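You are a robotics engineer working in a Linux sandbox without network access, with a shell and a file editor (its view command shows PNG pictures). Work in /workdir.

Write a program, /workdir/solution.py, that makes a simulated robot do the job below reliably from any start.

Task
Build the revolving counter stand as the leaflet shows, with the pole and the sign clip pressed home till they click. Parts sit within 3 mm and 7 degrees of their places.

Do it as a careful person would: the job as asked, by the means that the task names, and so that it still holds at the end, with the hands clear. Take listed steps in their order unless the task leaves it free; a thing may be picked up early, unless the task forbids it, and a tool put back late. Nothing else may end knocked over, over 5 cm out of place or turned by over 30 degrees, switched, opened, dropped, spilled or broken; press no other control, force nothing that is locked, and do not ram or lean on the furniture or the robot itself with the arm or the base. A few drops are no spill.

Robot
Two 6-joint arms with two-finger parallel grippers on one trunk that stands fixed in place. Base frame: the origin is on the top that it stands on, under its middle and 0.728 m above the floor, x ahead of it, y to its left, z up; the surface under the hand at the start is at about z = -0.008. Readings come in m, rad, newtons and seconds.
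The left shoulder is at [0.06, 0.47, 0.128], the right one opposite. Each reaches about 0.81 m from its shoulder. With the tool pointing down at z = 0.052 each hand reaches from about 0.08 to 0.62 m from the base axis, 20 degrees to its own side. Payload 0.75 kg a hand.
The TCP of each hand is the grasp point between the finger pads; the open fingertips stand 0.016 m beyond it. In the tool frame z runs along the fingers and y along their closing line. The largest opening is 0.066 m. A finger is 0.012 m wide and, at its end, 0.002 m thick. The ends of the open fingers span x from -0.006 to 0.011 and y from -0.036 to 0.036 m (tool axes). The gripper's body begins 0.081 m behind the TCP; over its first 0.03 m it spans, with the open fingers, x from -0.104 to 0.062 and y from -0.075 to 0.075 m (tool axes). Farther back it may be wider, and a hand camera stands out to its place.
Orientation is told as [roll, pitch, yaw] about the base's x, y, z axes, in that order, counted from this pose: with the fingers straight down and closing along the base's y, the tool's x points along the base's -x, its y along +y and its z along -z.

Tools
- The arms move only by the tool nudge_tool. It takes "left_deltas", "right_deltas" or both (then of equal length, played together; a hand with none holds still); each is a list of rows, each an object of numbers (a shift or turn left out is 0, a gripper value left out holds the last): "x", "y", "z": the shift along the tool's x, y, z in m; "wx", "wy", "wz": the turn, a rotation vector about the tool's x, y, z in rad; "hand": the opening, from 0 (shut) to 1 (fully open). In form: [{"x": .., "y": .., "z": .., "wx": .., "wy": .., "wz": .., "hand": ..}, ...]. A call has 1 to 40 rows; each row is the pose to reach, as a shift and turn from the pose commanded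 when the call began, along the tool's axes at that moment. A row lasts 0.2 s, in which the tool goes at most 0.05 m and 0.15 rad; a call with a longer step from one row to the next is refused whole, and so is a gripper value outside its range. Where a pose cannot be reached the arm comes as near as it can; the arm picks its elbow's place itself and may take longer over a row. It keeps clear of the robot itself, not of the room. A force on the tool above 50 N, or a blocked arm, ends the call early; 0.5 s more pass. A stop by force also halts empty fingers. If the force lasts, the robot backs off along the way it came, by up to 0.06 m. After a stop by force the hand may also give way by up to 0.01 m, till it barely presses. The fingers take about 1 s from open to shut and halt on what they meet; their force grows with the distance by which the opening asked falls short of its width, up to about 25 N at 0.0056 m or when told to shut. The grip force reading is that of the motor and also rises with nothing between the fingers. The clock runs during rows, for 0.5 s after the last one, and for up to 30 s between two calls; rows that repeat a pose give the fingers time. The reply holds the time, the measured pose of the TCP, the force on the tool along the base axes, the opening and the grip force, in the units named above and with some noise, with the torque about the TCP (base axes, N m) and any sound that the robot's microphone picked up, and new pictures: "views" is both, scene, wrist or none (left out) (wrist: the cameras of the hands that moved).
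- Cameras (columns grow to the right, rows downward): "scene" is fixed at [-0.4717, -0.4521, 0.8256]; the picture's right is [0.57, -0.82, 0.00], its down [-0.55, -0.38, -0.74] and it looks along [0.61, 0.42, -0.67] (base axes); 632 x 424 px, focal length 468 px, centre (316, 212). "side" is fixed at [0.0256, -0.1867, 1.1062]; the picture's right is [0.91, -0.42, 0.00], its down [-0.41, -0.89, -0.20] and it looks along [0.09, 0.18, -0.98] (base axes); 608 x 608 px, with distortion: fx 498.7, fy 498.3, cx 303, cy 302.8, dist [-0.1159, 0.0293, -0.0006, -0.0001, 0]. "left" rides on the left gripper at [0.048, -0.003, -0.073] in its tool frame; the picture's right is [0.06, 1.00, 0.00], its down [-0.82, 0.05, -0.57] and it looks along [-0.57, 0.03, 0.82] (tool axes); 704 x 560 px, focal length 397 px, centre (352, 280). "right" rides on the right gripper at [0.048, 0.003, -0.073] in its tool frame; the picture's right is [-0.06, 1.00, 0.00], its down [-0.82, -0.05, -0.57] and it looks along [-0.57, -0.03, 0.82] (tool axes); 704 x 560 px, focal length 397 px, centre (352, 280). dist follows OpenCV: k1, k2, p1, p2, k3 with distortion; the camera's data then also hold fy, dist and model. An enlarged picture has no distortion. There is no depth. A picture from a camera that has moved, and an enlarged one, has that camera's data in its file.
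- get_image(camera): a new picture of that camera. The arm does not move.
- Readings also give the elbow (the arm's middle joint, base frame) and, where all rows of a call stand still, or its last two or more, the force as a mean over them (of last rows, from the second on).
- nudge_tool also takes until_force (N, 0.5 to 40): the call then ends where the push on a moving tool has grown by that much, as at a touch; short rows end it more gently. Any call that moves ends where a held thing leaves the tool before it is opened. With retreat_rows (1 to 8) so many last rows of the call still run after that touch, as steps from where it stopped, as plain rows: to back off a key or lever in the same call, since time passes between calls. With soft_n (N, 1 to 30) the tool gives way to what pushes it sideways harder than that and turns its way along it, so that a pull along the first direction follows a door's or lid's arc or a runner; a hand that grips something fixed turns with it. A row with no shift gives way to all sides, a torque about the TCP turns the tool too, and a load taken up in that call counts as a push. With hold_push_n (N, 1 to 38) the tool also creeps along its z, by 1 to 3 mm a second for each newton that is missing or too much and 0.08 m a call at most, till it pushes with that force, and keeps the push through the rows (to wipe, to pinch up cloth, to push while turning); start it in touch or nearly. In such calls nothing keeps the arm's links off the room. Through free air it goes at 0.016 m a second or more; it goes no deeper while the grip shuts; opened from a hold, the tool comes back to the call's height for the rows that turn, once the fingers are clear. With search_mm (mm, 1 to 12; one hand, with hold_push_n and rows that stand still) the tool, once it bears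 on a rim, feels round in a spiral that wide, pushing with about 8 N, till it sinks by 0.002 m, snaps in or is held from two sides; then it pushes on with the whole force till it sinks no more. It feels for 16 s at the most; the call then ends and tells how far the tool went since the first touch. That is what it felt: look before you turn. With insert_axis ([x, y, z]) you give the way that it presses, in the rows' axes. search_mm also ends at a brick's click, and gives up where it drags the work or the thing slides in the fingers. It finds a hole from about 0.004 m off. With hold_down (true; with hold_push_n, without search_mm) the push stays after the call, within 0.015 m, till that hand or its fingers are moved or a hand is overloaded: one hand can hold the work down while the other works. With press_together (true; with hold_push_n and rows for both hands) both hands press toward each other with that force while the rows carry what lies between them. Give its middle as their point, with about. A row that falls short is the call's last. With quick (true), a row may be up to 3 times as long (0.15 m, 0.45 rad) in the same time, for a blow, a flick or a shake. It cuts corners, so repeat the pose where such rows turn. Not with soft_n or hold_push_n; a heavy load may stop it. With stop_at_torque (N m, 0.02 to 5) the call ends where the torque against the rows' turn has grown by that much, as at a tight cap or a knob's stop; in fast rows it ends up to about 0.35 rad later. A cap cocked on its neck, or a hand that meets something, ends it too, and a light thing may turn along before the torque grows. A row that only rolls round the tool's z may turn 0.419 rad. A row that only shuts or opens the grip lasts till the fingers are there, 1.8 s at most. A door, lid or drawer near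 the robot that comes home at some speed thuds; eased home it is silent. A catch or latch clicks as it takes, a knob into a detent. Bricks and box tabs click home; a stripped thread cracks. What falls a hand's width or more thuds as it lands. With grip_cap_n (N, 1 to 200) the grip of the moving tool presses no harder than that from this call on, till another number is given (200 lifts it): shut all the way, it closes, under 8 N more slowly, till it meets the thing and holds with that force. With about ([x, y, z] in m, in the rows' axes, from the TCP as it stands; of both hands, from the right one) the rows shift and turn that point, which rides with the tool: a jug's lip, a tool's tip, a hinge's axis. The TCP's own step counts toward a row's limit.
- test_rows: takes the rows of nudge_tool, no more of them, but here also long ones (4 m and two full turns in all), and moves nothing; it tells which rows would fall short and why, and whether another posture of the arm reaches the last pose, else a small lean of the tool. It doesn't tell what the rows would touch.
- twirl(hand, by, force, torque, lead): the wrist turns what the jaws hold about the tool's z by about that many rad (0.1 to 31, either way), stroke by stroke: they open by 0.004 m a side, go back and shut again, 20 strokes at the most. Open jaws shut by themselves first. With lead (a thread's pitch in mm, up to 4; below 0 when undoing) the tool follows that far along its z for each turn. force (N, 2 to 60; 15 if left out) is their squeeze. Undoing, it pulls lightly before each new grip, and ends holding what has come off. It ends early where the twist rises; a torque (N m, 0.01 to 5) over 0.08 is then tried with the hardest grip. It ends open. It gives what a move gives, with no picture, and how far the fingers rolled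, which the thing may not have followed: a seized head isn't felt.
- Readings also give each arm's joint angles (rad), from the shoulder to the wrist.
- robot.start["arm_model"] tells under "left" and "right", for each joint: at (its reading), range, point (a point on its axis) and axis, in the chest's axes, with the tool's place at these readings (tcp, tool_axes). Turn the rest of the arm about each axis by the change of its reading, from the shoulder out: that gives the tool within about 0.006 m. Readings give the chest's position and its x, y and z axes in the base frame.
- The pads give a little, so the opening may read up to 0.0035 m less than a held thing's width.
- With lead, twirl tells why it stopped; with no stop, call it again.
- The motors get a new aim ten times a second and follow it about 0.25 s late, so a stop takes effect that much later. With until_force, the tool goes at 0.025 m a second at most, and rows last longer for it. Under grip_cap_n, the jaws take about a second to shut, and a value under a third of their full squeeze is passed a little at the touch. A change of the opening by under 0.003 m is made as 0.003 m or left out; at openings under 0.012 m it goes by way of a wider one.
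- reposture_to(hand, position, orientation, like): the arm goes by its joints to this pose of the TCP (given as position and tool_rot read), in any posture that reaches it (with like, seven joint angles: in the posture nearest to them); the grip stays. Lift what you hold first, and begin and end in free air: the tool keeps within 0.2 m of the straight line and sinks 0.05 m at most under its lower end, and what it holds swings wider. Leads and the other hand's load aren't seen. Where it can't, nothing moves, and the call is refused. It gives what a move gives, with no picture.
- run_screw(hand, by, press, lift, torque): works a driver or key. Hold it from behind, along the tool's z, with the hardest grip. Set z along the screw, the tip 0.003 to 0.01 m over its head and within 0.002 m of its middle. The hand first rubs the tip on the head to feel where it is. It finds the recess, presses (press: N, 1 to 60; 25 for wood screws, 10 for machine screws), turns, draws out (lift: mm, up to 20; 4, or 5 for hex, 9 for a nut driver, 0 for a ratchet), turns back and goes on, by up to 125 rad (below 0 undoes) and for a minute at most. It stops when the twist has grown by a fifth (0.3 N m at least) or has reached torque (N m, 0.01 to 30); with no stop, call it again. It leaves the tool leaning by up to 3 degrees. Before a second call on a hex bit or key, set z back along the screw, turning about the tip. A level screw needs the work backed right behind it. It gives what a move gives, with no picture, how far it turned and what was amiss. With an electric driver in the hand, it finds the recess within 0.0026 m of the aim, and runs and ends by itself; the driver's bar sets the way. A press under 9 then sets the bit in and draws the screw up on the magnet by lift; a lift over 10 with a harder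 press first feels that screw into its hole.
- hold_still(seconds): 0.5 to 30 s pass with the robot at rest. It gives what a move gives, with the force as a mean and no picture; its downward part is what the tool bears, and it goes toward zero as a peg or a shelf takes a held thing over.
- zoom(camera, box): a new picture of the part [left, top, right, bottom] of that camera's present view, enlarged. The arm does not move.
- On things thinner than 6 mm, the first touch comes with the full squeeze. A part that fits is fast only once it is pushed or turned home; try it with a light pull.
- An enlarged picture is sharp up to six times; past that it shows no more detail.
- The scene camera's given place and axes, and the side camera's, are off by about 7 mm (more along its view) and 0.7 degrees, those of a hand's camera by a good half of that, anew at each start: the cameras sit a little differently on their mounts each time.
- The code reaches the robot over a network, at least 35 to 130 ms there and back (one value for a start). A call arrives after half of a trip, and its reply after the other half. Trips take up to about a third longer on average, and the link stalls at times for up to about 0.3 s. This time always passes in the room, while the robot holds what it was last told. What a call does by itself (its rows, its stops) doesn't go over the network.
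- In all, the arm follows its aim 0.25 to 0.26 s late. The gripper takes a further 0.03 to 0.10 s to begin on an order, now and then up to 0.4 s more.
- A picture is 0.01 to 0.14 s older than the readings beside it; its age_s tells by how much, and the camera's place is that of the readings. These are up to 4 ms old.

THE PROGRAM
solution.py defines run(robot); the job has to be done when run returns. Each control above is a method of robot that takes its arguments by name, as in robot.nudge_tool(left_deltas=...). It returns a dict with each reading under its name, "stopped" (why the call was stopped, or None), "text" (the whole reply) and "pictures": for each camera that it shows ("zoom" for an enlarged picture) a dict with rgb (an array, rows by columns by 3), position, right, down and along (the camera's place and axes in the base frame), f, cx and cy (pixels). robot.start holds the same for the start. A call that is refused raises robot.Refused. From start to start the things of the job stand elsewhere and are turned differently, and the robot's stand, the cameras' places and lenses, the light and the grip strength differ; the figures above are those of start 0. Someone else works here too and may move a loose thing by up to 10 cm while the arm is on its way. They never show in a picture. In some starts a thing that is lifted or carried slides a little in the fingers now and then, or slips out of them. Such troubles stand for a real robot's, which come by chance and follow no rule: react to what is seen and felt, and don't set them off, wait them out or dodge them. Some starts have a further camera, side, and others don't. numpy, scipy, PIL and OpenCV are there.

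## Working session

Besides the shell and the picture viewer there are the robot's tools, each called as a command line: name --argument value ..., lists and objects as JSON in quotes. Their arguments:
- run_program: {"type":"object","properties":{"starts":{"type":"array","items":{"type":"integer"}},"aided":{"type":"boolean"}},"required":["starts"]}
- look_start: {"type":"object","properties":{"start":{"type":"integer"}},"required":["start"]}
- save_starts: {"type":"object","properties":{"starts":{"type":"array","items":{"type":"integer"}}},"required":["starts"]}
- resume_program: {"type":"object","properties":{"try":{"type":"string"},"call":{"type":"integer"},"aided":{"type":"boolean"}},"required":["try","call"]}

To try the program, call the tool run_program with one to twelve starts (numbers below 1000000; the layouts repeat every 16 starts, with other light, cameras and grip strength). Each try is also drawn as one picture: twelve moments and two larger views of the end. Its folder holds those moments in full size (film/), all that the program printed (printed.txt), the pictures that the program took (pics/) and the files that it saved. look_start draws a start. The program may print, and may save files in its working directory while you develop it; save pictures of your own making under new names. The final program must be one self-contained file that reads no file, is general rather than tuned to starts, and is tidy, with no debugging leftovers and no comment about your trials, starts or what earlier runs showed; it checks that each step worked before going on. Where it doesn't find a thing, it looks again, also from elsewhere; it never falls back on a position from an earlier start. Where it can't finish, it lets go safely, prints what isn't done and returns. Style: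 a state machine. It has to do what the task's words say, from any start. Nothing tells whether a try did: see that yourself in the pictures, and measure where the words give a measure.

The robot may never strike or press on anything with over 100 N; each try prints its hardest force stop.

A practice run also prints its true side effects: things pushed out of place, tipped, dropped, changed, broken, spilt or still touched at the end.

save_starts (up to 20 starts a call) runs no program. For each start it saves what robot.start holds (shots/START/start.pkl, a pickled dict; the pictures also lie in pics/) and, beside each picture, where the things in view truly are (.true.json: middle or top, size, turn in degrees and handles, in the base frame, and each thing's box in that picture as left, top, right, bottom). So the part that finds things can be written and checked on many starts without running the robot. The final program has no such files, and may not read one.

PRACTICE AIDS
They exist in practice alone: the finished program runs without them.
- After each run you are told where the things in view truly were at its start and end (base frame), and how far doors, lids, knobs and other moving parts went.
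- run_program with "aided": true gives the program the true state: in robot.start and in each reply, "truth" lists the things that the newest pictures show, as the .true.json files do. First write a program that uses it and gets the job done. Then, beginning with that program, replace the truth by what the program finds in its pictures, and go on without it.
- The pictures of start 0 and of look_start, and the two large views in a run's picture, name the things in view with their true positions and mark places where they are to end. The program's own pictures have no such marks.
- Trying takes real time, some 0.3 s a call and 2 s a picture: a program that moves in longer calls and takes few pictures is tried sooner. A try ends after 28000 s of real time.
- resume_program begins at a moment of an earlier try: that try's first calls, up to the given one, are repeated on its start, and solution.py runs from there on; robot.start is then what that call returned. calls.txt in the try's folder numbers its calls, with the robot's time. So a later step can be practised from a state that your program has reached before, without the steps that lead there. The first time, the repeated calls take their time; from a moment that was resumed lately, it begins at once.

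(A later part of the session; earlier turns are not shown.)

```bash
cd /workdir/dev && cat src/s30_vision.py src/s40_chain.py src/s50_belief.py
```

```text
# ---------------------------------------------------------------- fitting shapes to pictures

def ramp(x, low, high):
    return np.clip((x - low) / (high - low), 0, 1)


def colour_fit(rgb):
    """How well colours agree with each of the paints, from 0 to 1, along a new last axis."""
    r, g, b = rgb[..., 0] + 8, rgb[..., 1] + 8, rgb[..., 2] + 8
    top = np.maximum(np.maximum(r, g), b)
    low = np.minimum(np.minimum(r, g), b)
    return np.stack([np.ones_like(r),
                     ramp(r / g / np.maximum(g / b, 1) ** 0.6, 1.14, 1.36),
                     ramp(top, 50, 110) * ramp(low / top, 0.55, 0.75),
                     ramp(-top, -170, -115) * ramp(low / top, 0.5, 0.7),
                     ramp(g / b, 1.5, 2.1) * ramp(g / r, 0.5, 0.62),
                     ramp(r / b, 1.15, 1.45) * ramp(g / r, 0.5, 0.6) * ramp(r / g, 0.95, 1.05),
                     ramp(top, 45, 75)], -1)


class View:
    """A picture and its lens; pose is the camera's place as the robot reads it."""

    def __init__(self, picture):
        self.rgb = picture["rgb"]
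        self.focal = float(picture["f"])
        self.centre = np.array([picture["cx"], picture["cy"]], float) - 0.5
        u, _, v = np.linalg.svd(np.array([picture["right"], picture["down"], picture["along"]], float).T)
        self.pose = frame(u @ v, picture["position"])
        self.size = np.array(self.rgb.shape[1::-1])
        self.smooth = cv2.GaussianBlur(self.rgb.astype(np.float32), (0, 0), 0.8)

    def project(self, points):
        return points[..., :2] / np.maximum(points[..., 2:], 1e-4) * self.focal + self.centre

    def ray(self, pixel):
        xy = (np.asarray(pixel, float) - self.centre) / self.focal
        return np.concatenate([xy, np.ones(xy.shape[:-1] + (1,))], -1)

    def holds(self, pixels, margin=4):
        return np.all((pixels > margin) & (pixels < self.size - 1 - margin), -1)

    def sample(self, pixels):
        grid = pixels.reshape(len(pixels), -1, 2).astype(np.float32)
        values = cv2.remap(self.smooth, grid[..., 0], grid[..., 1], cv2.INTER_LINEAR, borderMode=cv2.BORDER_REPLICATE)
        return values.reshape(pixels.shape[:-1] + (-1,))


class Trace:
    """The visible edge samples of a shape at a pose in the camera's frame, and how they move with that pose."""

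    def __init__(self, view, shape, pose, scale, blockers=()):
        eye = inv(pose)[:3, 3] / scale
        points, tangent, normal, on, rim = shape.outline(eye)
        placed = apply(pose, points * scale)
        on &= placed[:, 2] > 0.02
        index = np.flatnonzero(on)
        index = index[~hidden(points[index], eye, shape.solids)]
        self.unhidden = len(index)
        index = index[view.holds(view.project(placed[index]))]
        index = index[~hidden(placed[index], np.zeros(3), blockers)]
        self.index, self.points, self.rim = index, placed[index], rim[index]
        self.colour, self.weight = shape.samples[index, 14].astype(int), shape.samples[index, 15]
        if abs(unit(eye)[2]) < 0.9:
            self.colour[self.colour == METAL] = PLAIN
        self.pixels = view.project(self.points)
        along = unit(view.project(self.points + tangent[index] @ pose[:3, :3].T * 1e-5) - self.pixels)
        outward = view.project(self.points + normal[index] @ pose[:3, :3].T * 1e-5) - self.pixels
        across = np.c_[-along[:, 1], along[:, 0]]
        self.along = along
        self.across = across * np.where(np.sum(across * outward, 1) < 0, -1, 1)[:, None]
        shift = np.stack([view.project(self.points + axis * 1e-6) - self.pixels for axis in np.eye(3)], -1) / 1e-6
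        self.motion = np.concatenate([shift, np.cross((self.points - pose[:3, 3])[:, None], shift)], -1)
        self.slope = np.einsum("ni,nij->nj", self.across, self.motion)
        self.pixel_size = self.points[:, 2] / view.focal
        self.blur = np.hypot(0.45, np.where(self.rim, 0.03 * MM, 0.03 * MM + 0.35 * shape.samples[index, 12])
                             / self.pixel_size)

    def edges(self, view, reach):
        """The offsets of the few best edges across each sample within reach pixels, their strengths and merits."""
        steps = np.arange(-reach - 3, reach + 4)
        span = np.clip(0.45 * MM / self.pixel_size, 0.7, 3.0)[:, None, None] * np.arange(-2, 3)[:, None]
        grid = (self.pixels[:, None, None] + steps[:, None, None] * self.across[:, None, None]
                + (span * self.along[:, None])[:, None])
        profile = view.sample(grid).mean(2)
        paint = np.take_along_axis(colour_fit(profile), self.colour[:, None, None], 2)[..., 0]
        level = np.log(profile + 25)
        change = level[:, 2:] - level[:, :-2]
        grey = change.mean(2)
        strength = np.sqrt(grey ** 2 + 2.0 * np.sum((change - grey[..., None]) ** 2, 2))
        left, middle, right = strength[:, 1:-3], strength[:, 2:-2], strength[:, 3:-1]
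        peak = (middle >= left) & (middle > right) & view.holds(grid[:, 3:-3, 2], 1)
        fine = 0.5 * (left - right) / np.minimum(left - 2 * middle + right, -1e-9)
        inside = np.maximum(paint[:, :-6], paint[:, 1:-5])
        value = np.where(peak, middle * (0.25 + 0.75 * inside), 0)
        best = np.argsort(-value, 1)[:, :5]
        offset = np.take_along_axis(steps[3:-3] + np.clip(fine, -0.5, 0.5), best, 1)
        sure = peak * ramp(middle, 0.5 * EDGE_FLOOR, 2.5 * EDGE_FLOOR) * (0.4 + 0.6 * ramp(inside, 0, 0.6))
        return offset, np.take_along_axis(value, best, 1), np.take_along_axis(sure, best, 1)


class Fit:
    """A pose in the camera's frame, what the edges alone tell about it, and the share of the edges that were found."""

    def __init__(self, pose, scale):
        self.pose, self.scale = pose, scale
        self.info = self.pull = None
        self.share, self.count, self.unhidden = 0.0, 0, 0


EDGE_FLOOR = 0.035


def refine(view, shape, pose, scale, prior, prior_cov, screens, windows):
    """Draw the shape's edges onto the picture's edges, in ever narrower windows (pixels)."""
    prior_info, fit = np.linalg.inv(prior_cov), Fit(pose, scale)
    for window in windows:
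        trace = Trace(view, shape, fit.pose, scale, screens)
        if len(trace.index) < 8:
            return Fit(pose, scale)
        width = np.maximum(window, 2.2 * trace.blur)
        offset, value, sure = trace.edges(view, int(2.5 * width.max()) + 1)
        start, step = gap(fit.pose, prior), np.zeros(6)
        for narrowing in (1.0, 1.0, 0.8, 0.6, 0.5):
            miss = offset - (trace.slope @ step)[:, None]
            scope = np.maximum(width * narrowing, 2.0 * trace.blur)
            near = np.exp(-0.5 * (miss / scope[:, None]) ** 2)
            pick = np.argmax(np.sqrt(value) * near, 1)[:, None]
            miss, near, found = (np.take_along_axis(a, pick, 1)[:, 0] for a in (miss, near, sure))
            trust = trace.weight * found * near / (trace.blur ** 2 + (0.25 * scope) ** 2)
            info, pull = trace.slope.T @ (trace.slope * trust[:, None]), trace.slope.T @ (trust * miss)
            change = np.linalg.solve(info + prior_info, pull - prior_info @ (start + step))
            step += change
        agree = found * np.exp(-0.5 * (miss / (2.2 * trace.blur)) ** 2)
        fit.pose, fit.info, fit.pull = stepped(fit.pose, step), info, pull - info @ change
        fit.share, fit.count, fit.unhidden = agree @ trace.weight / trace.weight.sum(), len(agree), trace.unhidden
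    return fit


def edge_maps(view, shrink):
    """Edge strength by direction, and the fit of the paints, in a picture shrunk by a factor."""
    small = cv2.resize(view.smooth, None, fx=1 / shrink, fy=1 / shrink, interpolation=cv2.INTER_AREA)
    level = np.log(small + 25)
    grey = level.mean(2, keepdims=True)
    level = np.concatenate([grey, 1.4 * (level - grey)], 2)
    dx, dy = cv2.Sobel(level, cv2.CV_32F, 1, 0, scale=0.25), cv2.Sobel(level, cv2.CV_32F, 0, 1, scale=0.25)
    xx, yy, xy = np.sum(dx * dx, 2), np.sum(dy * dy, 2), np.sum(dx * dy, 2)
    direction = 0.5 * np.arctan2(2 * xy, xx - yy)
    strength = (xx + yy) / (xx + yy + (2.5 * EDGE_FLOOR) ** 2)
    maps = [cv2.GaussianBlur(strength * np.maximum(np.cos(2 * direction - k * np.pi / 4), 0) ** 2, (0, 0), 0.9)
            for k in range(8)]
    return np.array(maps), np.moveaxis(colour_fit(small), -1, 0)


def overlay_score(trace, chosen, pixels, maps, shrink):
    """How well the chosen samples overlie edges of their direction and colour, for each set of their places."""
    (edges, paints), across = maps, trace.across[chosen]
    weight = trace.weight[chosen] * np.where(trace.rim[chosen], 1, 0.6)
    bins = np.round(np.arctan2(across[:, 1], across[:, 0]) * 8 / np.pi).astype(int) % 8
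    spots, limit = (pixels + 0.5) / shrink - 0.5, np.array(edges.shape[:0:-1]) - 1
    at = np.clip(np.round(spots).astype(int), 0, limit)
    inner = np.clip(np.round(spots - 1.2 * across).astype(int), 0, limit)
    value = edges[bins, at[..., 1], at[..., 0]] * (0.3 + 0.7 * paints[trace.colour[chosen], inner[..., 1], inner[..., 0]])
    return value @ weight / weight.sum()


def search(view, shape, guess, scale, cov, screens):
    """The few poses around a guess at which the shape's edges best overlie the picture's, and how coarsely."""
    trace = Trace(view, shape, guess, scale, screens)
    if len(trace.index) < 8:
        return [], 1
    root = np.linalg.cholesky(cov)
    chosen = np.unique(np.linspace(0, len(trace.index) - 1, 120).astype(int))
    motion = trace.motion[chosen] @ root
    effect = np.einsum("nij,nik->jk", motion, motion) / len(chosen)
    shrink = float(np.clip(np.sqrt(np.trace(effect) / 2) / 5, 1, max(1, np.ptp(trace.pixels, axis=0).max() / 45)))
    maps = edge_maps(view, shrink)
    sizes, axes = np.linalg.eigh(effect / shrink ** 2)
    sizes = np.sqrt(np.maximum(sizes, 1e-9))
    random = np.random.default_rng(1)
    draws = np.vstack([np.zeros(6), 1.3 * random.standard_normal((4000, 6))])
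    for width, count in ((2.0, 40), (1.2, 24), (0.7, 12), (0.4, 8), (0, 3)):
        pixels = trace.pixels[chosen] + (draws @ motion.reshape(-1, 6).T).reshape(len(draws), -1, 2)
        scores = overlay_score(trace, chosen, pixels, maps, shrink) - 0.002 * np.sum(draws ** 2, 1)
        pool, leaders = draws[np.argsort(-scores)[:600]], []
        while len(pool) and len(leaders) < count:
            leaders.append(pool[0])
            pool = pool[np.linalg.norm((pool - pool[0]) @ axes * sizes, axis=1) > 2.0]
        leaders = np.array(leaders)
        jitter = random.standard_normal((len(leaders), 1500 // count, 6)) * np.minimum(width / sizes, 0.7)
        draws = np.vstack([leaders, (leaders[:, None] + jitter @ axes.T).reshape(-1, 6)])
    return [stepped(guess, root @ draw) for draw in leaders], shrink


def locate(view, shape, guess, scale, cov, screens=()):
    """Search around the guess, and refine the best finds."""
    poses, shrink = search(view, shape, guess, scale, cov, screens)
    windows = [w for w in (2.5 * shrink, 1.5 * shrink, shrink) if w > 2] + [2, 1.5]
    fits = [refine(view, shape, pose, scale, guess, cov, screens, windows) for pose in poses + [guess]]
    return max(fits, key=lambda fit: fit.share - 0.004 * gap(fit.pose, guess) @ np.linalg.solve(cov, gap(fit.pose, guess)))


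# ---------------------------------------------------------------- kinematics

def spin(axis, angles):
    """Rotations about the y (1) or z (2) axis, for any array of angles."""
    i, j = (axis + 1) % 3, (axis + 2) % 3
    result = np.zeros(np.shape(angles) + (3, 3))
    result[..., axis, axis] = 1
    result[..., i, i] = result[..., j, j] = np.cos(angles)
    result[..., j, i] = np.sin(angles)
    result[..., i, j] = -result[..., j, i]
    return result


class Chain:
    """An arm with a turning base, shoulder, elbow and three-axis wrist; stretched straight up at zero angles."""

    AXES = (2, 1, 1, 2, 1, 2)

    def __init__(self, start, side):
        model = start["arm_model"][side]
        self.slots = [k for k, axis in enumerate(model["axis"]) if np.any(axis)]
        axis, point, at, limits = (np.array(model[key])[self.slots] for key in ("axis", "point", "at", "range"))
        forearm, hand = point[4] - point[2], np.array(model["tcp"]) - point[4]
        self.signs = np.sign([axis[0] @ EZ, 1, 1, axis[3] @ forearm, 1, axis[5] @ hand])
        self.low, self.high = np.sort(limits * self.signs[:, None], 1).T
        self.shoulder = point[1] + np.round(start["chest position"], 3)
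        self.upper = (spin(2, self.signs[0] * at[0]) @ spin(1, at[1])).T @ (point[2] - point[1]) * [1, 0, 1]
        self.forearm, self.hand = np.linalg.norm(forearm), np.linalg.norm(hand)

    def links(self, q):
        """The axes of the six links, and the elbow, the wrist and the TCP; q may be an array of postures."""
        axes = [spin(2, q[..., 0])]
        for k in range(1, 6):
            axes.append(axes[-1] @ spin(self.AXES[k], q[..., k]))
        elbow = self.shoulder + axes[1] @ self.upper
        wrist = elbow + axes[2][..., 2] * self.forearm
        return axes, elbow, wrist, wrist + axes[5][..., 2] * self.hand

    def pose(self, q):
        axes, _, _, tcp = self.links(q)
        return frame(axes[5], tcp)

    def joints(self, q):
        """The direction of each joint's axis and a point on it."""
        axes, elbow, wrist, _ = self.links(q)
        return (np.array([a[:, k] for a, k in zip(axes, self.AXES)]),
                np.array([self.shoulder, self.shoulder, elbow, wrist, wrist, wrist]))

    def jacobian(self, q, point):
        axes, origins = self.joints(q)
        return np.vstack([np.cross(axes, point - origins).T, axes.T])

    def weight_torque(self, q):
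        """Roughly the torque of the arm's own weight about each joint."""
        axes, origins = self.joints(q)
        centres = ((origins[1] + origins[2]) / 2, (origins[2] + origins[3]) / 2, origins[3] + 0.35 * self.hand * axes[5])
        torque = np.zeros(6)
        for centre, weight, joints in zip(centres, (8.0, 8.0, 11.0), (2, 3, 5)):
            torque[:joints] += np.sum(np.cross(centre - origins, -weight * EZ) * axes, 1)[:joints]
        return torque

    def solve(self, pose, near=None):
        """The elbow-up posture that comes nearest to a tool pose, its wrist bent like that of near."""
        wrist = pose[:3, 3] - pose[:3, 2] * self.hand - self.shoulder
        upper, offset = np.linalg.norm(self.upper), np.arctan2(self.upper[0], self.upper[2])
        bend = np.arccos(np.clip((wrist @ wrist - upper ** 2 - self.forearm ** 2) / (2 * upper * self.forearm), -1, 0.97))
        lean = np.arctan2(np.hypot(*wrist[:2]), wrist[2]) - np.arctan2(self.forearm * np.sin(bend),
                                                                      upper + self.forearm * np.cos(bend))
        q = np.array([heading(wrist), lean - offset, bend + offset, 0, 0, 0])
        rest = (spin(2, q[0]) @ spin(1, q[1] + q[2])).T @ pose[:3, :3]
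        q[3:] = heading(rest[:, 2]), np.arccos(np.clip(rest[2, 2], -1, 1)), np.arctan2(rest[2, 1], -rest[2, 0])
        flipped = np.r_[q[:3], wrap(q[3] + np.pi), -q[4], wrap(q[5] + np.pi)]
        return min(q, flipped, key=lambda each: np.linalg.norm(each[3:] - (EY if near is None else near[3:])))

    def solve_path(self, poses, near=None):
        """Postures for tool poses in a row."""
        return np.array([near := self.solve(pose, near) for pose in poses])

    def slack(self, postures, offsets):
        """The least angle left to a joint's stop or a straight wrist, or the like of it to a stretched arm."""
        span = np.linalg.norm(self.links(postures)[2] - self.shoulder, axis=-1).max()
        return min((postures - offsets - self.low).min(), (self.high - postures + offsets).min(),
                   np.abs(postures[:, 4]).min() - 0.15, (np.linalg.norm(self.upper) + self.forearm - span - 0.008) / 0.12)


# ---------------------------------------------------------------- what the robot believes

class Belief:
    """One Kalman filter over the things' poses, their common scale, the joints' errors and the cameras' mounts."""

    def __init__(self):
        self.cov, self.members = np.zeros((1, 1)) + 0.05 ** 2, []
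        self.scale = 1.0

    def enrol(self, member, size):
        count = len(self.cov)
        self.cov = np.pad(self.cov, (0, size))
        self.members.append(member)
        return slice(count, count + size)

    def reset(self, slot, cov):
        self.cov[slot, :] = self.cov[:, slot] = 0
        self.cov[slot, slot] = cov

    def save(self):
        return self.cov.copy(), self.scale, [dict(vars(member)) for member in self.members]

    def restore(self, saved):
        self.cov, self.scale = saved[0].copy(), saved[1]
        for member, fields in zip(self.members, saved[2]):
            vars(member).update(fields)

    def relation(self, node, other):
        """The node's pose in the frame of another, and how that pose changes with the state."""
        pose, base = node.pose, other.pose
        slope = np.kron(np.eye(2), base[:3, :3].T) @ (node.motion(pose[:3, 3]) - other.motion(pose[:3, 3]))
        return inv(base) @ pose, slope

    def doubt(self, node, other):
        slope = self.relation(node, other)[1]
        return slope @ self.cov @ slope.T

    def expected(self, node, camera, scale):
        """Where a shape drawn at the given scale would seem to be; the fingers have no kind and no scale."""
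        pose, slope = self.relation(node, camera)
        if node.kind:
            pose[:3, 3] *= scale / self.scale
            slope[:3, 0] -= pose[:3, 3]
        return pose, slope

    def weigh(self, node, camera, fit):
        """A fit as information and pull, tempered by what a model of edges cannot know."""
        pose, slope = self.expected(node, camera, fit.scale)
        ray, distance = unit(pose[:3, 3]), np.linalg.norm(pose[:3, 3])
        floor = spread(0.05 + 0.6 * distance, 0.25)
        floor[:3, :3] += np.outer(ray, ray) * (0.004 * distance) ** 2
        temper = np.linalg.inv(6 * np.eye(6) + fit.info @ floor)
        return slope, temper @ fit.info, temper @ (fit.info @ gap(fit.pose, pose) + fit.pull)

    def surprise(self, node, camera, fit):
        """About how many standard deviations the fit lies from what was expected."""
        slope, info, pull = self.weigh(node, camera, fit)
        cov = slope @ self.cov @ slope.T
        miss = np.linalg.solve(np.eye(6) + info @ cov, pull)
        return float(np.sqrt(max(miss @ cov @ miss, 0)))

    def update(self, node, camera, fit):
        prior, total = self.cov, np.zeros(len(self.cov))
        for _ in range(3):
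            slope, info, pull = self.weigh(node, camera, fit)
            gain = prior @ slope.T @ np.linalg.inv(np.eye(6) + info @ slope @ prior @ slope.T)
            change = gain @ (pull + info @ slope @ total) - total
            total += change
            self.scale *= 1 + change[0]
            for member in self.members:
                member.correct(change[member.slot])
        cov = prior - gain @ info @ slope @ prior
        self.cov = (cov + cov.T) / 2


Berth = namedtuple("Berth", "parent local cov slack")


class Node:
    """A pose, estimated relative to what carries it; slack tells how it may have stirred there unseen."""

    def __init__(self, belief, kind, parent, local, cov, slack=None):
        self.belief, self.kind, self.slot = belief, kind, belief.enrol(self, 6)
        self.attach(parent, local, cov, slack)

    def attach(self, parent, local, cov, slack=None):
        self.parent, self.local, self.slack = parent, local, cov if slack is None else slack
        self.lost = False
        self.belief.reset(self.slot, cov)

    def lineage(self):
        """This thing and the things that bear it."""
        return [self] + (self.parent.lineage() if self.parent.kind else [])

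    def loosen(self, times=1.0):
        self.belief.cov[self.slot, self.slot] += self.slack * times ** 2

    def correct(self, change):
        self.local = stepped(self.local, change)

    @property
    def pose(self):
        return self.local if self.parent is None else self.parent.pose @ self.local

    def motion(self, point):
        """How a point that rides on this node moves, and how the node turns, with the filter's state."""
        if self.parent is None:
            slope, axes = np.zeros((6, len(self.belief.cov))), np.eye(3)
        else:
            slope, axes = self.parent.motion(point), self.parent.pose[:3, :3]
        slope[:, self.slot] = np.block([[axes, np.cross(axes.T, point - self.pose[:3, 3]).T],
                                        [np.zeros((3, 3)), axes]])
        return slope


class Camera(Node):
    """The camera on an arm's hand."""

    def __init__(self, arm):
        self.link, self.name, self.lens = arm.link, arm.side, View(arm.link.start["pictures"][arm.side])
        mount = inv(arm.chain.pose(arm.motors)) @ self.lens.pose
        super().__init__(arm.belief, None, arm, mount, turned_spread(spread((2.5, 2.5, 5), 0.3), mount[:3, :3]))

    def picture(self, point=None):
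        """A new picture; where a point is given, it is enlarged around that."""
        lens = self.lens
        if point is not None:
            spot = apply(inv(self.pose), point)
            size = lens.size * (0.56 + 0.044 / max(spot[2], 1e-3)) * lens.focal / lens.size[1]
            if size[0] < 0.85 * lens.size[0]:
                corner = np.clip(lens.project(spot) - size / 2, 0, lens.size - size)
                box = np.r_[corner, corner + size].astype(int).tolist()
                return View(self.link.call("zoom", camera=self.name, box=box)["pictures"]["zoom"])
        return View(self.link.call("get_image", camera=self.name)["pictures"][self.name])
```

```bash
cd /workdir/dev && cat src/s55_arm.py src/s60_plan.py src/s68_grips.py
```

```text
# ---------------------------------------------------------------- driving a soft arm

FULL_OPENING = 0.066
SLIP = np.array([2.6, 4.0, 4.5, 7.5, 6.0, 4.5]) * 1e-3
SCATTER = np.array([1.2, 2.0, 2.0, 2.0, 2.2, 2.0]) * 1e-3
STIFFNESS = np.array([270.0, 270.0, 230.0, 70.0, 110.0, 35.0])
PLAY = np.array([1.0, 1.2, 1.2, 2.0, 2.0, 2.5]) * 1e-3


class Setback(Exception):
    """A step did not work out."""


class Link:
    """The robot's controls, with refusals turned into setbacks; notes when something is heard to click."""

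    def __init__(self, robot):
        self.robot, self.start, self.clicked = robot, robot.start, False

    def call(self, control, **arguments):
        try:
            reply = getattr(self.robot, control)(**arguments)
        except self.robot.Refused as refusal:
            raise Setback(f"{control} was refused: {refusal}") from None
        self.clicked |= any(sound in str(reply.get("heard")) for sound in ("click", "snap"))
        return reply


class Arm:
    """One arm. Postures are the links' true angles: the motors' readings plus errors that the filter learns."""

    def __init__(self, link, side, belief):
        self.link, self.side, self.belief, self.chain = link, side, belief, Chain(link.start, side)
        self.slot, self.terms = belief.enrol(self, 18), np.zeros((3, 6))
        belief.reset(self.slot, np.diag(np.r_[np.full(6, 1.8 * DEG), np.array([0, 1.5, 1.5, 12, 12, 0]) * 1e-3,
                                              PLAY] ** 2))
        self.motors = self.command = self.held = self.kind = None
        self.learned, self.synchronised = np.zeros((3, 6)), False
        self.read(link.start)
        self.camera = Camera(self)

    # the arm as a member of the filter

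    def errors(self, q):
        return self.terms[0] + self.terms[1] * self.chain.weight_torque(q) + self.terms[2]

    def correct(self, change):
        self.terms = self.terms + change.reshape(3, 6)

    @property
    def posture(self):
        return self.motors + self.errors(self.motors)

    @property
    def pose(self):
        return self.chain.pose(self.posture)

    def motion(self, point):
        slope, jacobian = np.zeros((6, len(self.belief.cov))), self.chain.jacobian(self.posture, point)
        slope[:, self.slot] = np.hstack([jacobian, jacobian * self.chain.weight_torque(self.motors), jacobian])
        return slope

    def loosen(self, times, kept=1.0):
        """Allow for new errors of the joints, and forget a share of the old ones."""
        play, cov = slice(self.slot.stop - 6, self.slot.stop), self.belief.cov
        self.terms = self.terms * [[1], [1], [kept]]
        cov[play, :] *= kept
        cov[:, play] *= kept
        cov[play, play] += np.diag(PLAY * times) ** 2

    def read(self, reply):
        """Take in a reply: the coarse joint readings are refined by the finer reading of the tool's pose."""
        side = self.side
        q = np.array(reply[side + "_joint angles"])[self.chain.slots] * self.chain.signs
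        told = frame(Rotation.from_euler("xyz", reply[side + "_tool_rot"]).as_matrix() @ TOOL_DOWN,
                     reply[side + "_position"])
        pose, trust = self.chain.pose(q), np.array([5, 5, 5, 0.5, 0.5, 0.5]) ** 2
        jacobian = self.chain.jacobian(q, pose[:3, 3])
        q = q + np.linalg.solve(jacobian.T * trust @ jacobian + np.eye(6), jacobian.T * trust @ gap(told, pose))
        if self.motors is not None:
            kept = np.exp(-np.abs(q - self.motors).sum() / 1.5)
            self.loosen(np.sqrt(1 - kept ** 2), kept)
        self.motors, self.opening = q, reply[side + "_width"]
        self.force = np.array(reply[side + "_contact_force"])

    # moving

    def lag(self, q, way):
        """How far a motor's aim must lead for it to come to rest at q, moving the given way (or not at all)."""
        torque = self.chain.weight_torque(q)
        sag = np.array([0, -2.86, -1.47, -7.5, -2.6, 0]) * torque
        friction = np.array([2.9, 7.55, 6.24, 2.6, 5.4, 3.7]) + np.array([0, 1.37, 0.4, 0, 0, 0]) * np.abs(torque)
        return (sag + way * friction) * 1e-3 + self.learned[way.astype(int), np.arange(6)]

    def synchronise(self):
        """Give the motors an aim that is known, right where the arm stands."""
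        command = self.motors + self.lag(self.motors, np.zeros(6))
        pose, like = self.chain.pose(command), np.zeros(7)
        like[self.chain.slots] = command * self.chain.signs
        turn = Rotation.from_matrix(pose[:3, :3] @ TOOL_DOWN).as_euler("xyz")
        self.read(self.link.call("reposture_to", hand=self.side, position=pose[:3, 3].tolist(),
                                 orientation=turn.tolist(), like=like.tolist()))
        self.command, self.synchronised = command, True

    def send(self, commands, opening=None):
        """Play aims for the motors, one a row, with rows put in where a step would be too long."""
        queue = []
        for before, after in zip([self.command] + list(commands), commands):
            step = gap(self.chain.pose(after), self.chain.pose(before))
            count = int(max(np.linalg.norm(step[:3]) / 0.045, np.linalg.norm(step[3:]) / 0.135)) + 1
            queue += list(np.linspace(before, after, count + 1)[1:])
        while queue:
            origin, rows = inv(self.chain.pose(self.command)), []
            while queue and len(rows) < 40:
                step = gap(origin @ self.chain.pose(queue[0]), np.eye(4))
                if np.linalg.norm(step[3:]) > 2.8:
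                    break
                rows.append(dict(zip(("x", "y", "z", "wx", "wy", "wz"), step.tolist())))
                if opening is not None:
                    rows[-1]["hand"] = min(opening / FULL_OPENING, 1.0)
                last = queue.pop(0)
            reply = self.link.call("nudge_tool", **{self.side + "_deltas": rows})
            self.read(reply)
            self.command = last
            if reply["stopped"] or "out of reach" in reply["text"] or np.abs(last - self.motors).max() > 0.5:
                self.command, self.synchronised = self.motors, False
                if "now the measured one" not in reply["text"]:
                    self.synchronise()
                raise Setback(f"the {self.side} arm was {reply['stopped'] or 'short of its aim'}")

    def learn(self, way, before):
        rest = self.command - self.motors - self.lag(self.motors, way)
        stuck = np.abs(self.motors - before) < 1.2e-3
        change = np.clip(np.where(stuck, way * 1e-3, 0.3 * rest), -2e-3, 2e-3) * np.abs(way)
        self.learned[way.astype(int), np.arange(6)] += change
        self.learned[1:] = np.clip(self.learned[1:], -8e-3, 8e-3)
        self.learned[0] = self.learned[1:].mean(0)

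    def follow(self, postures, opening=None, free=True):
        """Go through postures, one a row, leading each joint by its friction."""
        before = anchor = self.motors
        way, commands = np.zeros(6), []
        for posture in postures:
            q = posture - self.errors(posture - self.terms[0])
            going = (np.abs(q - anchor) > 0.6 * SLIP) | ((q - anchor) * way > 0)
            way, anchor = np.where(going, np.sign(q - anchor), way), np.where(going, q, anchor)
            commands.append(anchor + self.lag(q, way))
        self.send(commands, opening)
        if free:
            self.learn(way * (np.abs(anchor - before) > 3 * SLIP), before)

    def travel(self, corners, opening=None, pace=0.032):
        """Go through postures along straight lines in the joints, easing in and out."""
        if not self.synchronised:
            self.synchronise()
        corners = [self.posture] + list(corners)
        dense = np.vstack([np.linspace(a, b, 25)[:-1] for a, b in zip(corners, corners[1:])] + [corners[-1]])
        steps = np.diff(dense, axis=0)
        axes, _, _, tcp = self.chain.links(dense)
        turns = np.linalg.norm(np.diff(axes[5], axis=0), axis=(1, 2)) / np.sqrt(2)
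        effort = np.max([np.linalg.norm(np.diff(tcp, axis=0), axis=1) / pace, turns / 0.12,
                         np.abs(steps).max(1) / 0.16], 0)
        clock = np.r_[0, np.cumsum(effort + 1e-9)]
        count = int(clock[-1]) + 3
        rate = np.minimum(np.minimum(np.arange(count) + 1, count - np.arange(count)), 3)
        times = np.cumsum(rate) / rate.sum() * clock[-1]
        self.follow(np.array([np.interp(times, clock, column) for column in dense.T]).T, opening)

    def reach(self, poses, near=None):
        """The postures within the joints' stops that come nearest to tool poses in a row."""
        return np.clip(self.chain.solve_path(poses, near), self.chain.low + self.terms[0] + 0.03,
                       self.chain.high + self.terms[0] - 0.03)

    def glide(self, goal, pace=0.012, free=True):
        """Take the tool to a pose along a straight line."""
        start = self.pose
        step = gap(goal, start)
        count = int(max(np.linalg.norm(step[:3]) / pace, np.linalg.norm(step[3:]) / 0.1)) + 1
        poses = [stepped(start, step * k / count) for k in range(1, count + 1)]
        self.follow(self.reach(poses, self.posture), free=free)

    def miss(self, goal, point):
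        """The step that a point on the tool, and the tool's turn, still have to make."""
        pose = self.pose
        return np.r_[apply(goal, point) - apply(pose, point), rotvec(goal[:3, :3] @ pose[:3, :3].T)]

    def nudge(self, goal, point, tolerance, push=0.0, free=True):
        """One small step toward a pose. Joints break loose in jumps, so only those move that are worth the risk."""
        q, where = self.motors, apply(self.pose, point)
        jacobian = self.chain.jacobian(self.posture, where)
        scaled, miss = tolerance @ jacobian, tolerance @ self.miss(goal, point)
        best, lowest = None, np.inf
        for code in range(1, 64):
            chosen = np.array([code >> k & 1 for k in range(6)], bool)
            step, loose = np.zeros(6), chosen.copy()
            while loose.any():
                step[loose] = 0
                step[loose] = np.linalg.solve(scaled[:, loose].T @ scaled[:, loose] + 900 * np.eye(loose.sum()),
                                              scaled[:, loose].T @ (miss - scaled @ step))
                k = np.argmin(np.where(loose, np.abs(step) / SLIP, np.inf))
                if abs(step[k]) >= SLIP[k]:
                    break
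                step[k], loose[k] = np.copysign(SLIP[k], step[k]), False
            cost = np.sum((miss - scaled @ step) ** 2) + 0.5 * np.sum((scaled * SCATTER * chosen) ** 2)
            if cost < lowest:
                best, lowest = step, cost
        load = jacobian[:3].T @ (-EZ * push) / STIFFNESS
        way = np.sign(np.where((best == 0) & (np.abs(load) > SLIP), load, best))
        self.send([q + best + self.lag(q + best, way) + load])
        if free:
            self.learn(way, q)

    def settle(self, goal, point, tolerance, tries=8):
        """Nudge until the pose is met within the tolerances, which widen a little with each try."""
        for k in range(tries):
            if np.abs(tolerance @ self.miss(goal, point)).max() < 1 + 0.6 * k / tries:
                return
            self.nudge(goal, point, tolerance)

    def fingers(self, opening):
        self.send([self.command], opening)


# ---------------------------------------------------------------- keeping clear

def lump(pose, centre, half, radius):
    """A rounded box as an obstacle."""
    return pose[:3, :3], apply(pose, centre), np.array(half, float), radius


def bar(a, b, radius):
    a, b = np.array(a, float), np.array(b, float)
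    return lump(frame(turn_onto(EZ, b - a), (a + b) / 2), (0, 0, 0), EZ * np.linalg.norm(b - a) / 2, radius)


def hand_balls(opening):
    """Balls (x, y, z, radius) that enclose the gripper in the tool's frame."""
    balls = [(0, 0, -200, 42), (0, 0, -165, 38), (0, 0, -130, 38), (-78, 0, -108, 33), (-42, 0, -115, 33),
             (51, 0, -80, 14), (32, 0, -100, 24), (0, 50, -100, 28), (0, -50, -100, 28)]
    for back, radius in ((76, 24), (50, 17), (30, 12), (15, 8), (4, 5)):
        balls += [(3.4 - 0.07 * back, side * (opening / MM / 2 + 1 + 0.26 * back), 16 - back, radius)
                  for side in (-1, 1)]
    return np.array(balls) * MM


def load_balls(kind, local, scale):
    """Balls that enclose a held thing, in the tool's frame."""
    balls = []
    for centre, half, radius in kind.bulk:
        spans = [np.linspace(-h, h, 1 + int(np.ceil(2 * h / 0.024))) if h > 0.004 else [0] for h in half]
        points = centre + np.stack(np.meshgrid(*spans), -1).reshape(-1, 3)
        balls.append(np.c_[apply(local, points * scale), np.full(len(points), radius + 0.002)])
    return np.vstack(balls)


def arm_balls(chain, postures, balls):
    """The centres of the balls of the arm's links and of the given ones on the tool, and all their radii."""
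    axes, elbow, wrist, tcp = chain.links(postures)
    links = [elbow + (wrist - elbow) * share for share in (0, 0.2, 0.4, 0.6, 0.8)]
    centres = np.concatenate([np.stack(links, -2), tcp[..., None, :] + balls[:, :3] @ np.swapaxes(axes[5], -1, -2)], -2)
    return centres, np.r_[0.05, 0.04, 0.035, 0.04, 0.04, balls[:, 3]]


class Space:
    """The room as one arm has to keep clear of it, with given balls on its tool."""

    def __init__(self, chain, balls, obstacles, floor):
        self.chain, self.balls, self.obstacles, self.floor = chain, balls, obstacles, floor

    def clearance(self, postures):
        centres, radii = arm_balls(self.chain, np.asarray(postures), self.balls)
        least = centres[..., 2] - self.floor
        for axes, centre, half, radius in self.obstacles:
            beyond = np.maximum(np.abs((centres - centre) @ axes) - half, 0)
            least = np.minimum(least, np.sqrt(np.einsum("...i,...i", beyond, beyond)) - radius)
        return (least - radii).min(-1)

    def route(self, start, goal, random, margin=0.025):
        """Postures to pass on a clear way to the goal: the shortest of many tried, with up to two corners."""
        ends = np.clip(self.clearance([start, goal]) - 0.003, None, margin)
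        weights = np.array([0.4, 0.4, 0.35, 0.1, 0.15, 0.05])

        def shortfall(routes, samples):
            shares = np.linspace(0, 1, samples)[:, None]
            postures = routes[:, :-1, None] * (1 - shares) + routes[:, 1:, None] * shares
            needed = np.minimum(ends[0] + 0.25 * np.linalg.norm((postures - start) * weights, axis=-1),
                                ends[1] + 0.25 * np.linalg.norm((postures - goal) * weights, axis=-1))
            return (np.minimum(needed, margin) - self.clearance(postures)).max((1, 2))

        for shares, width in (([], 0), ([0.5], 0.2), ([0.25, 0.75], 0.2), ([0.15, 0.85], 0.35), ([0.1, 0.9], 0.6)):
            count = 400 if shares else 1
            corners = (start + np.outer(shares, goal - start)
                       + random.standard_normal((count, len(shares), 6)) * width * [0.8, 1, 1, 0.5, 0.8, 0.5])
            corners = np.clip(corners, np.maximum(self.chain.low + 0.08, [-9, -9, 0.6, -9, -9, -9]),
                              self.chain.high - 0.08)
            routes = np.concatenate([np.tile(start, (count, 1, 1)), corners, np.tile(goal, (count, 1, 1))], 1)
            routes = routes[np.argsort(np.linalg.norm(np.diff(routes, axis=1) * weights, axis=2).sum(1))]
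            for batch in np.array_split(routes, 1 + count // 50):
                for route in batch[shortfall(batch, 7) < 0]:
                    if shortfall(route[None], 60)[0] < 0:
                        return route[1:]
        raise Setback("no clear way was found")


# ---------------------------------------------------------------- how each part is held and where it goes

FINGERTIP = np.array([3.4, 0, 16]) * MM

Grip = namedtuple("Grip", "pose pivot width opening cost")
Hold = namedtuple("Hold", "point bite width gap azimuth tilts cost roll", defaults=(0, 0))
Hold.__doc__ = """A family of grips; lengths in millimetres at nominal size, angles in degrees.

point, bite: the point of the part that is gripped, and how far the fingertips reach past it
width, gap: the width that is gripped, and the room that the open fingers leave on each side
azimuth, tilts, roll: the fingers' lean in the part's frame, best tilt first, and its turn about the part's x
"""


class Method:
    """How a part is handled; lengths in millimetres at nominal size, angles in degrees.

    holds: the ways to grip it
    hover: where the hand first looks at the part from, as a shift in the tool's axes
    base, seat: the kind that takes the part, and the part's place on it
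    tip, travel: the point that goes in first, and its way from the mouth to the seat
    shift, turn: how exactly the part has to be lined up over the mouth, in its own axes
    probe: the steps in which the mouth is felt for
    play: how far the part may lie from its seat once it is let go, as a shift and a turn
    """

    def __init__(self, holds, base, seat, travel, shift, turn, probe, play, hover=(0, 0, -45), tip=(0, 0, 0),
                 clicks=False):
        self.hover, self.seat, self.tip, self.probe = np.array([hover, seat, tip, (*probe, 0)]) * MM
        self.holds, self.base, self.travel, self.clicks = holds, base, travel * MM, clicks
        self.shift, self.turn, self.play = np.array(shift), np.array(turn), spread(*play)

    def grips(self, scale):
        """Each grip, up to the part's symmetry, with the tool's pose in the part's frame."""
        for hold in self.holds:
            pivot, width = FINGERTIP - EZ * hold.bite * MM, hold.width * MM * scale
            for rank, tilt in enumerate(hold.tilts):
                axes = rot(EX * hold.roll * DEG) @ tool_axes(hold.azimuth * DEG, tilt * DEG)
                yield Grip(frame(axes, np.array(hold.point) * MM * scale - axes @ pivot), pivot, width,
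                           min(width + 2 * hold.gap * MM, FULL_OPENING), hold.cost + 0.5 * rank)


METHODS = {
    POLE: Method([Hold((0, 0, SHOULDER + 11), bite=6, width=14, gap=20, azimuth=0, tilts=(3, 10, 18, 26))],
                 base=FOOT, seat=(0, 0, BOSS_TOP - SPIGOT), travel=SPIGOT, hover=(45, 0, -35), clicks=True,
                 shift=(0.7, 0.7, 2), turn=(0.8, 0.8, 10), probe=(1.8, 1.8), play=((0.3, 0.3, 0.7), (0.3, 0.3, 0))),
    RING: Method([Hold((0, 0, 8), bite=4.5, width=32, gap=9, azimuth=0, tilts=(22, 12, 32, 2, 40, -10, -22))],
                 base=POLE, seat=(0, 0, SHOULDER), travel=POLE_TOP - SHOULDER,
                 shift=(0.8, 0.8, 2), turn=(1, 1, 10), probe=(1.5, 1.5), play=((0.3, 0.3, 1), (0.7, 0.7, 0))),
    HUB: Method([Hold((-21.5, 0, 16), bite=6, width=20.8, gap=8, azimuth=0, tilts=(22, 30, 14, 38)),
                 Hold((-25.5, 0, 19.5), bite=6, width=20.8, gap=8, azimuth=0, tilts=(6, -4, -14, -22), cost=3)],
                base=POLE, seat=(0, 0, SHOULDER + RING_HEIGHT), travel=POLE_TOP - SHOULDER - RING_HEIGHT,
                hover=(0, 0, -50),
                shift=(0.8, 0.8, 2), turn=(0.7, 0.7, 5), probe=(1.5, 1.5), play=((0.3, 0.3, 1), (0.7, 0.7, 3))),
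    HOOK: Method([Hold((0.5, 0, 10), bite=5, width=18, gap=7, azimuth=180, tilts=(32, 40, 48, 24, 55, 17, 10))],
                 base=HUB, seat=(POCKET, 0, HUB_HEIGHT), travel=TANG, tip=(0, 0, -TANG),
                 shift=(0.5, 0.5, 1.2), turn=(1, 1, 1.2), probe=(0.8, 0.8), play=((0.3, 0.3, 1), (1.5, 1.5, 1))),
    CLIP: Method([Hold((0, 0, 31), bite=5, width=11, gap=9, azimuth=0, tilts=(40, 48, 32, 55, 24, 60, 12, 0, -15)),
                  Hold((0, 0, 29), bite=5, width=44, gap=9, azimuth=90, tilts=(25, 40, 10, 52, -10), cost=8)],
                 base=POLE, seat=(0, 0, POLE_TOP - CLIP_BORE), travel=CLIP_BORE, clicks=True,
                 shift=(0.8, 0.8, 2), turn=(0.8, 0.8, 2), probe=(1.6, 1.6), play=((0.3, 0.3, 1), (0.7, 0.7, 2))),
    CARD: Method([Hold((-40, 0, 35), bite=8, width=2.5, gap=12, azimuth=0, tilts=(55, 48, 62, 40, 30))],
                 base=CLIP, seat=(0, 0, SLOT_FLOOR), travel=CLIP_TOP - SLOT_FLOOR,
                 shift=(0.6, 0.35, 1.2), turn=(1, 1, 0.6), probe=(0, 0.7), play=((2, 0.3, 1), (2, 0.7, 0.7))),
}
RIGHT_HANDED = (HOOK, CLIP, CARD)


def symmetries(kind):
    period = kind.period or 15 * DEG
    return np.arange(0, 2 * np.pi - 0.01, period)
```

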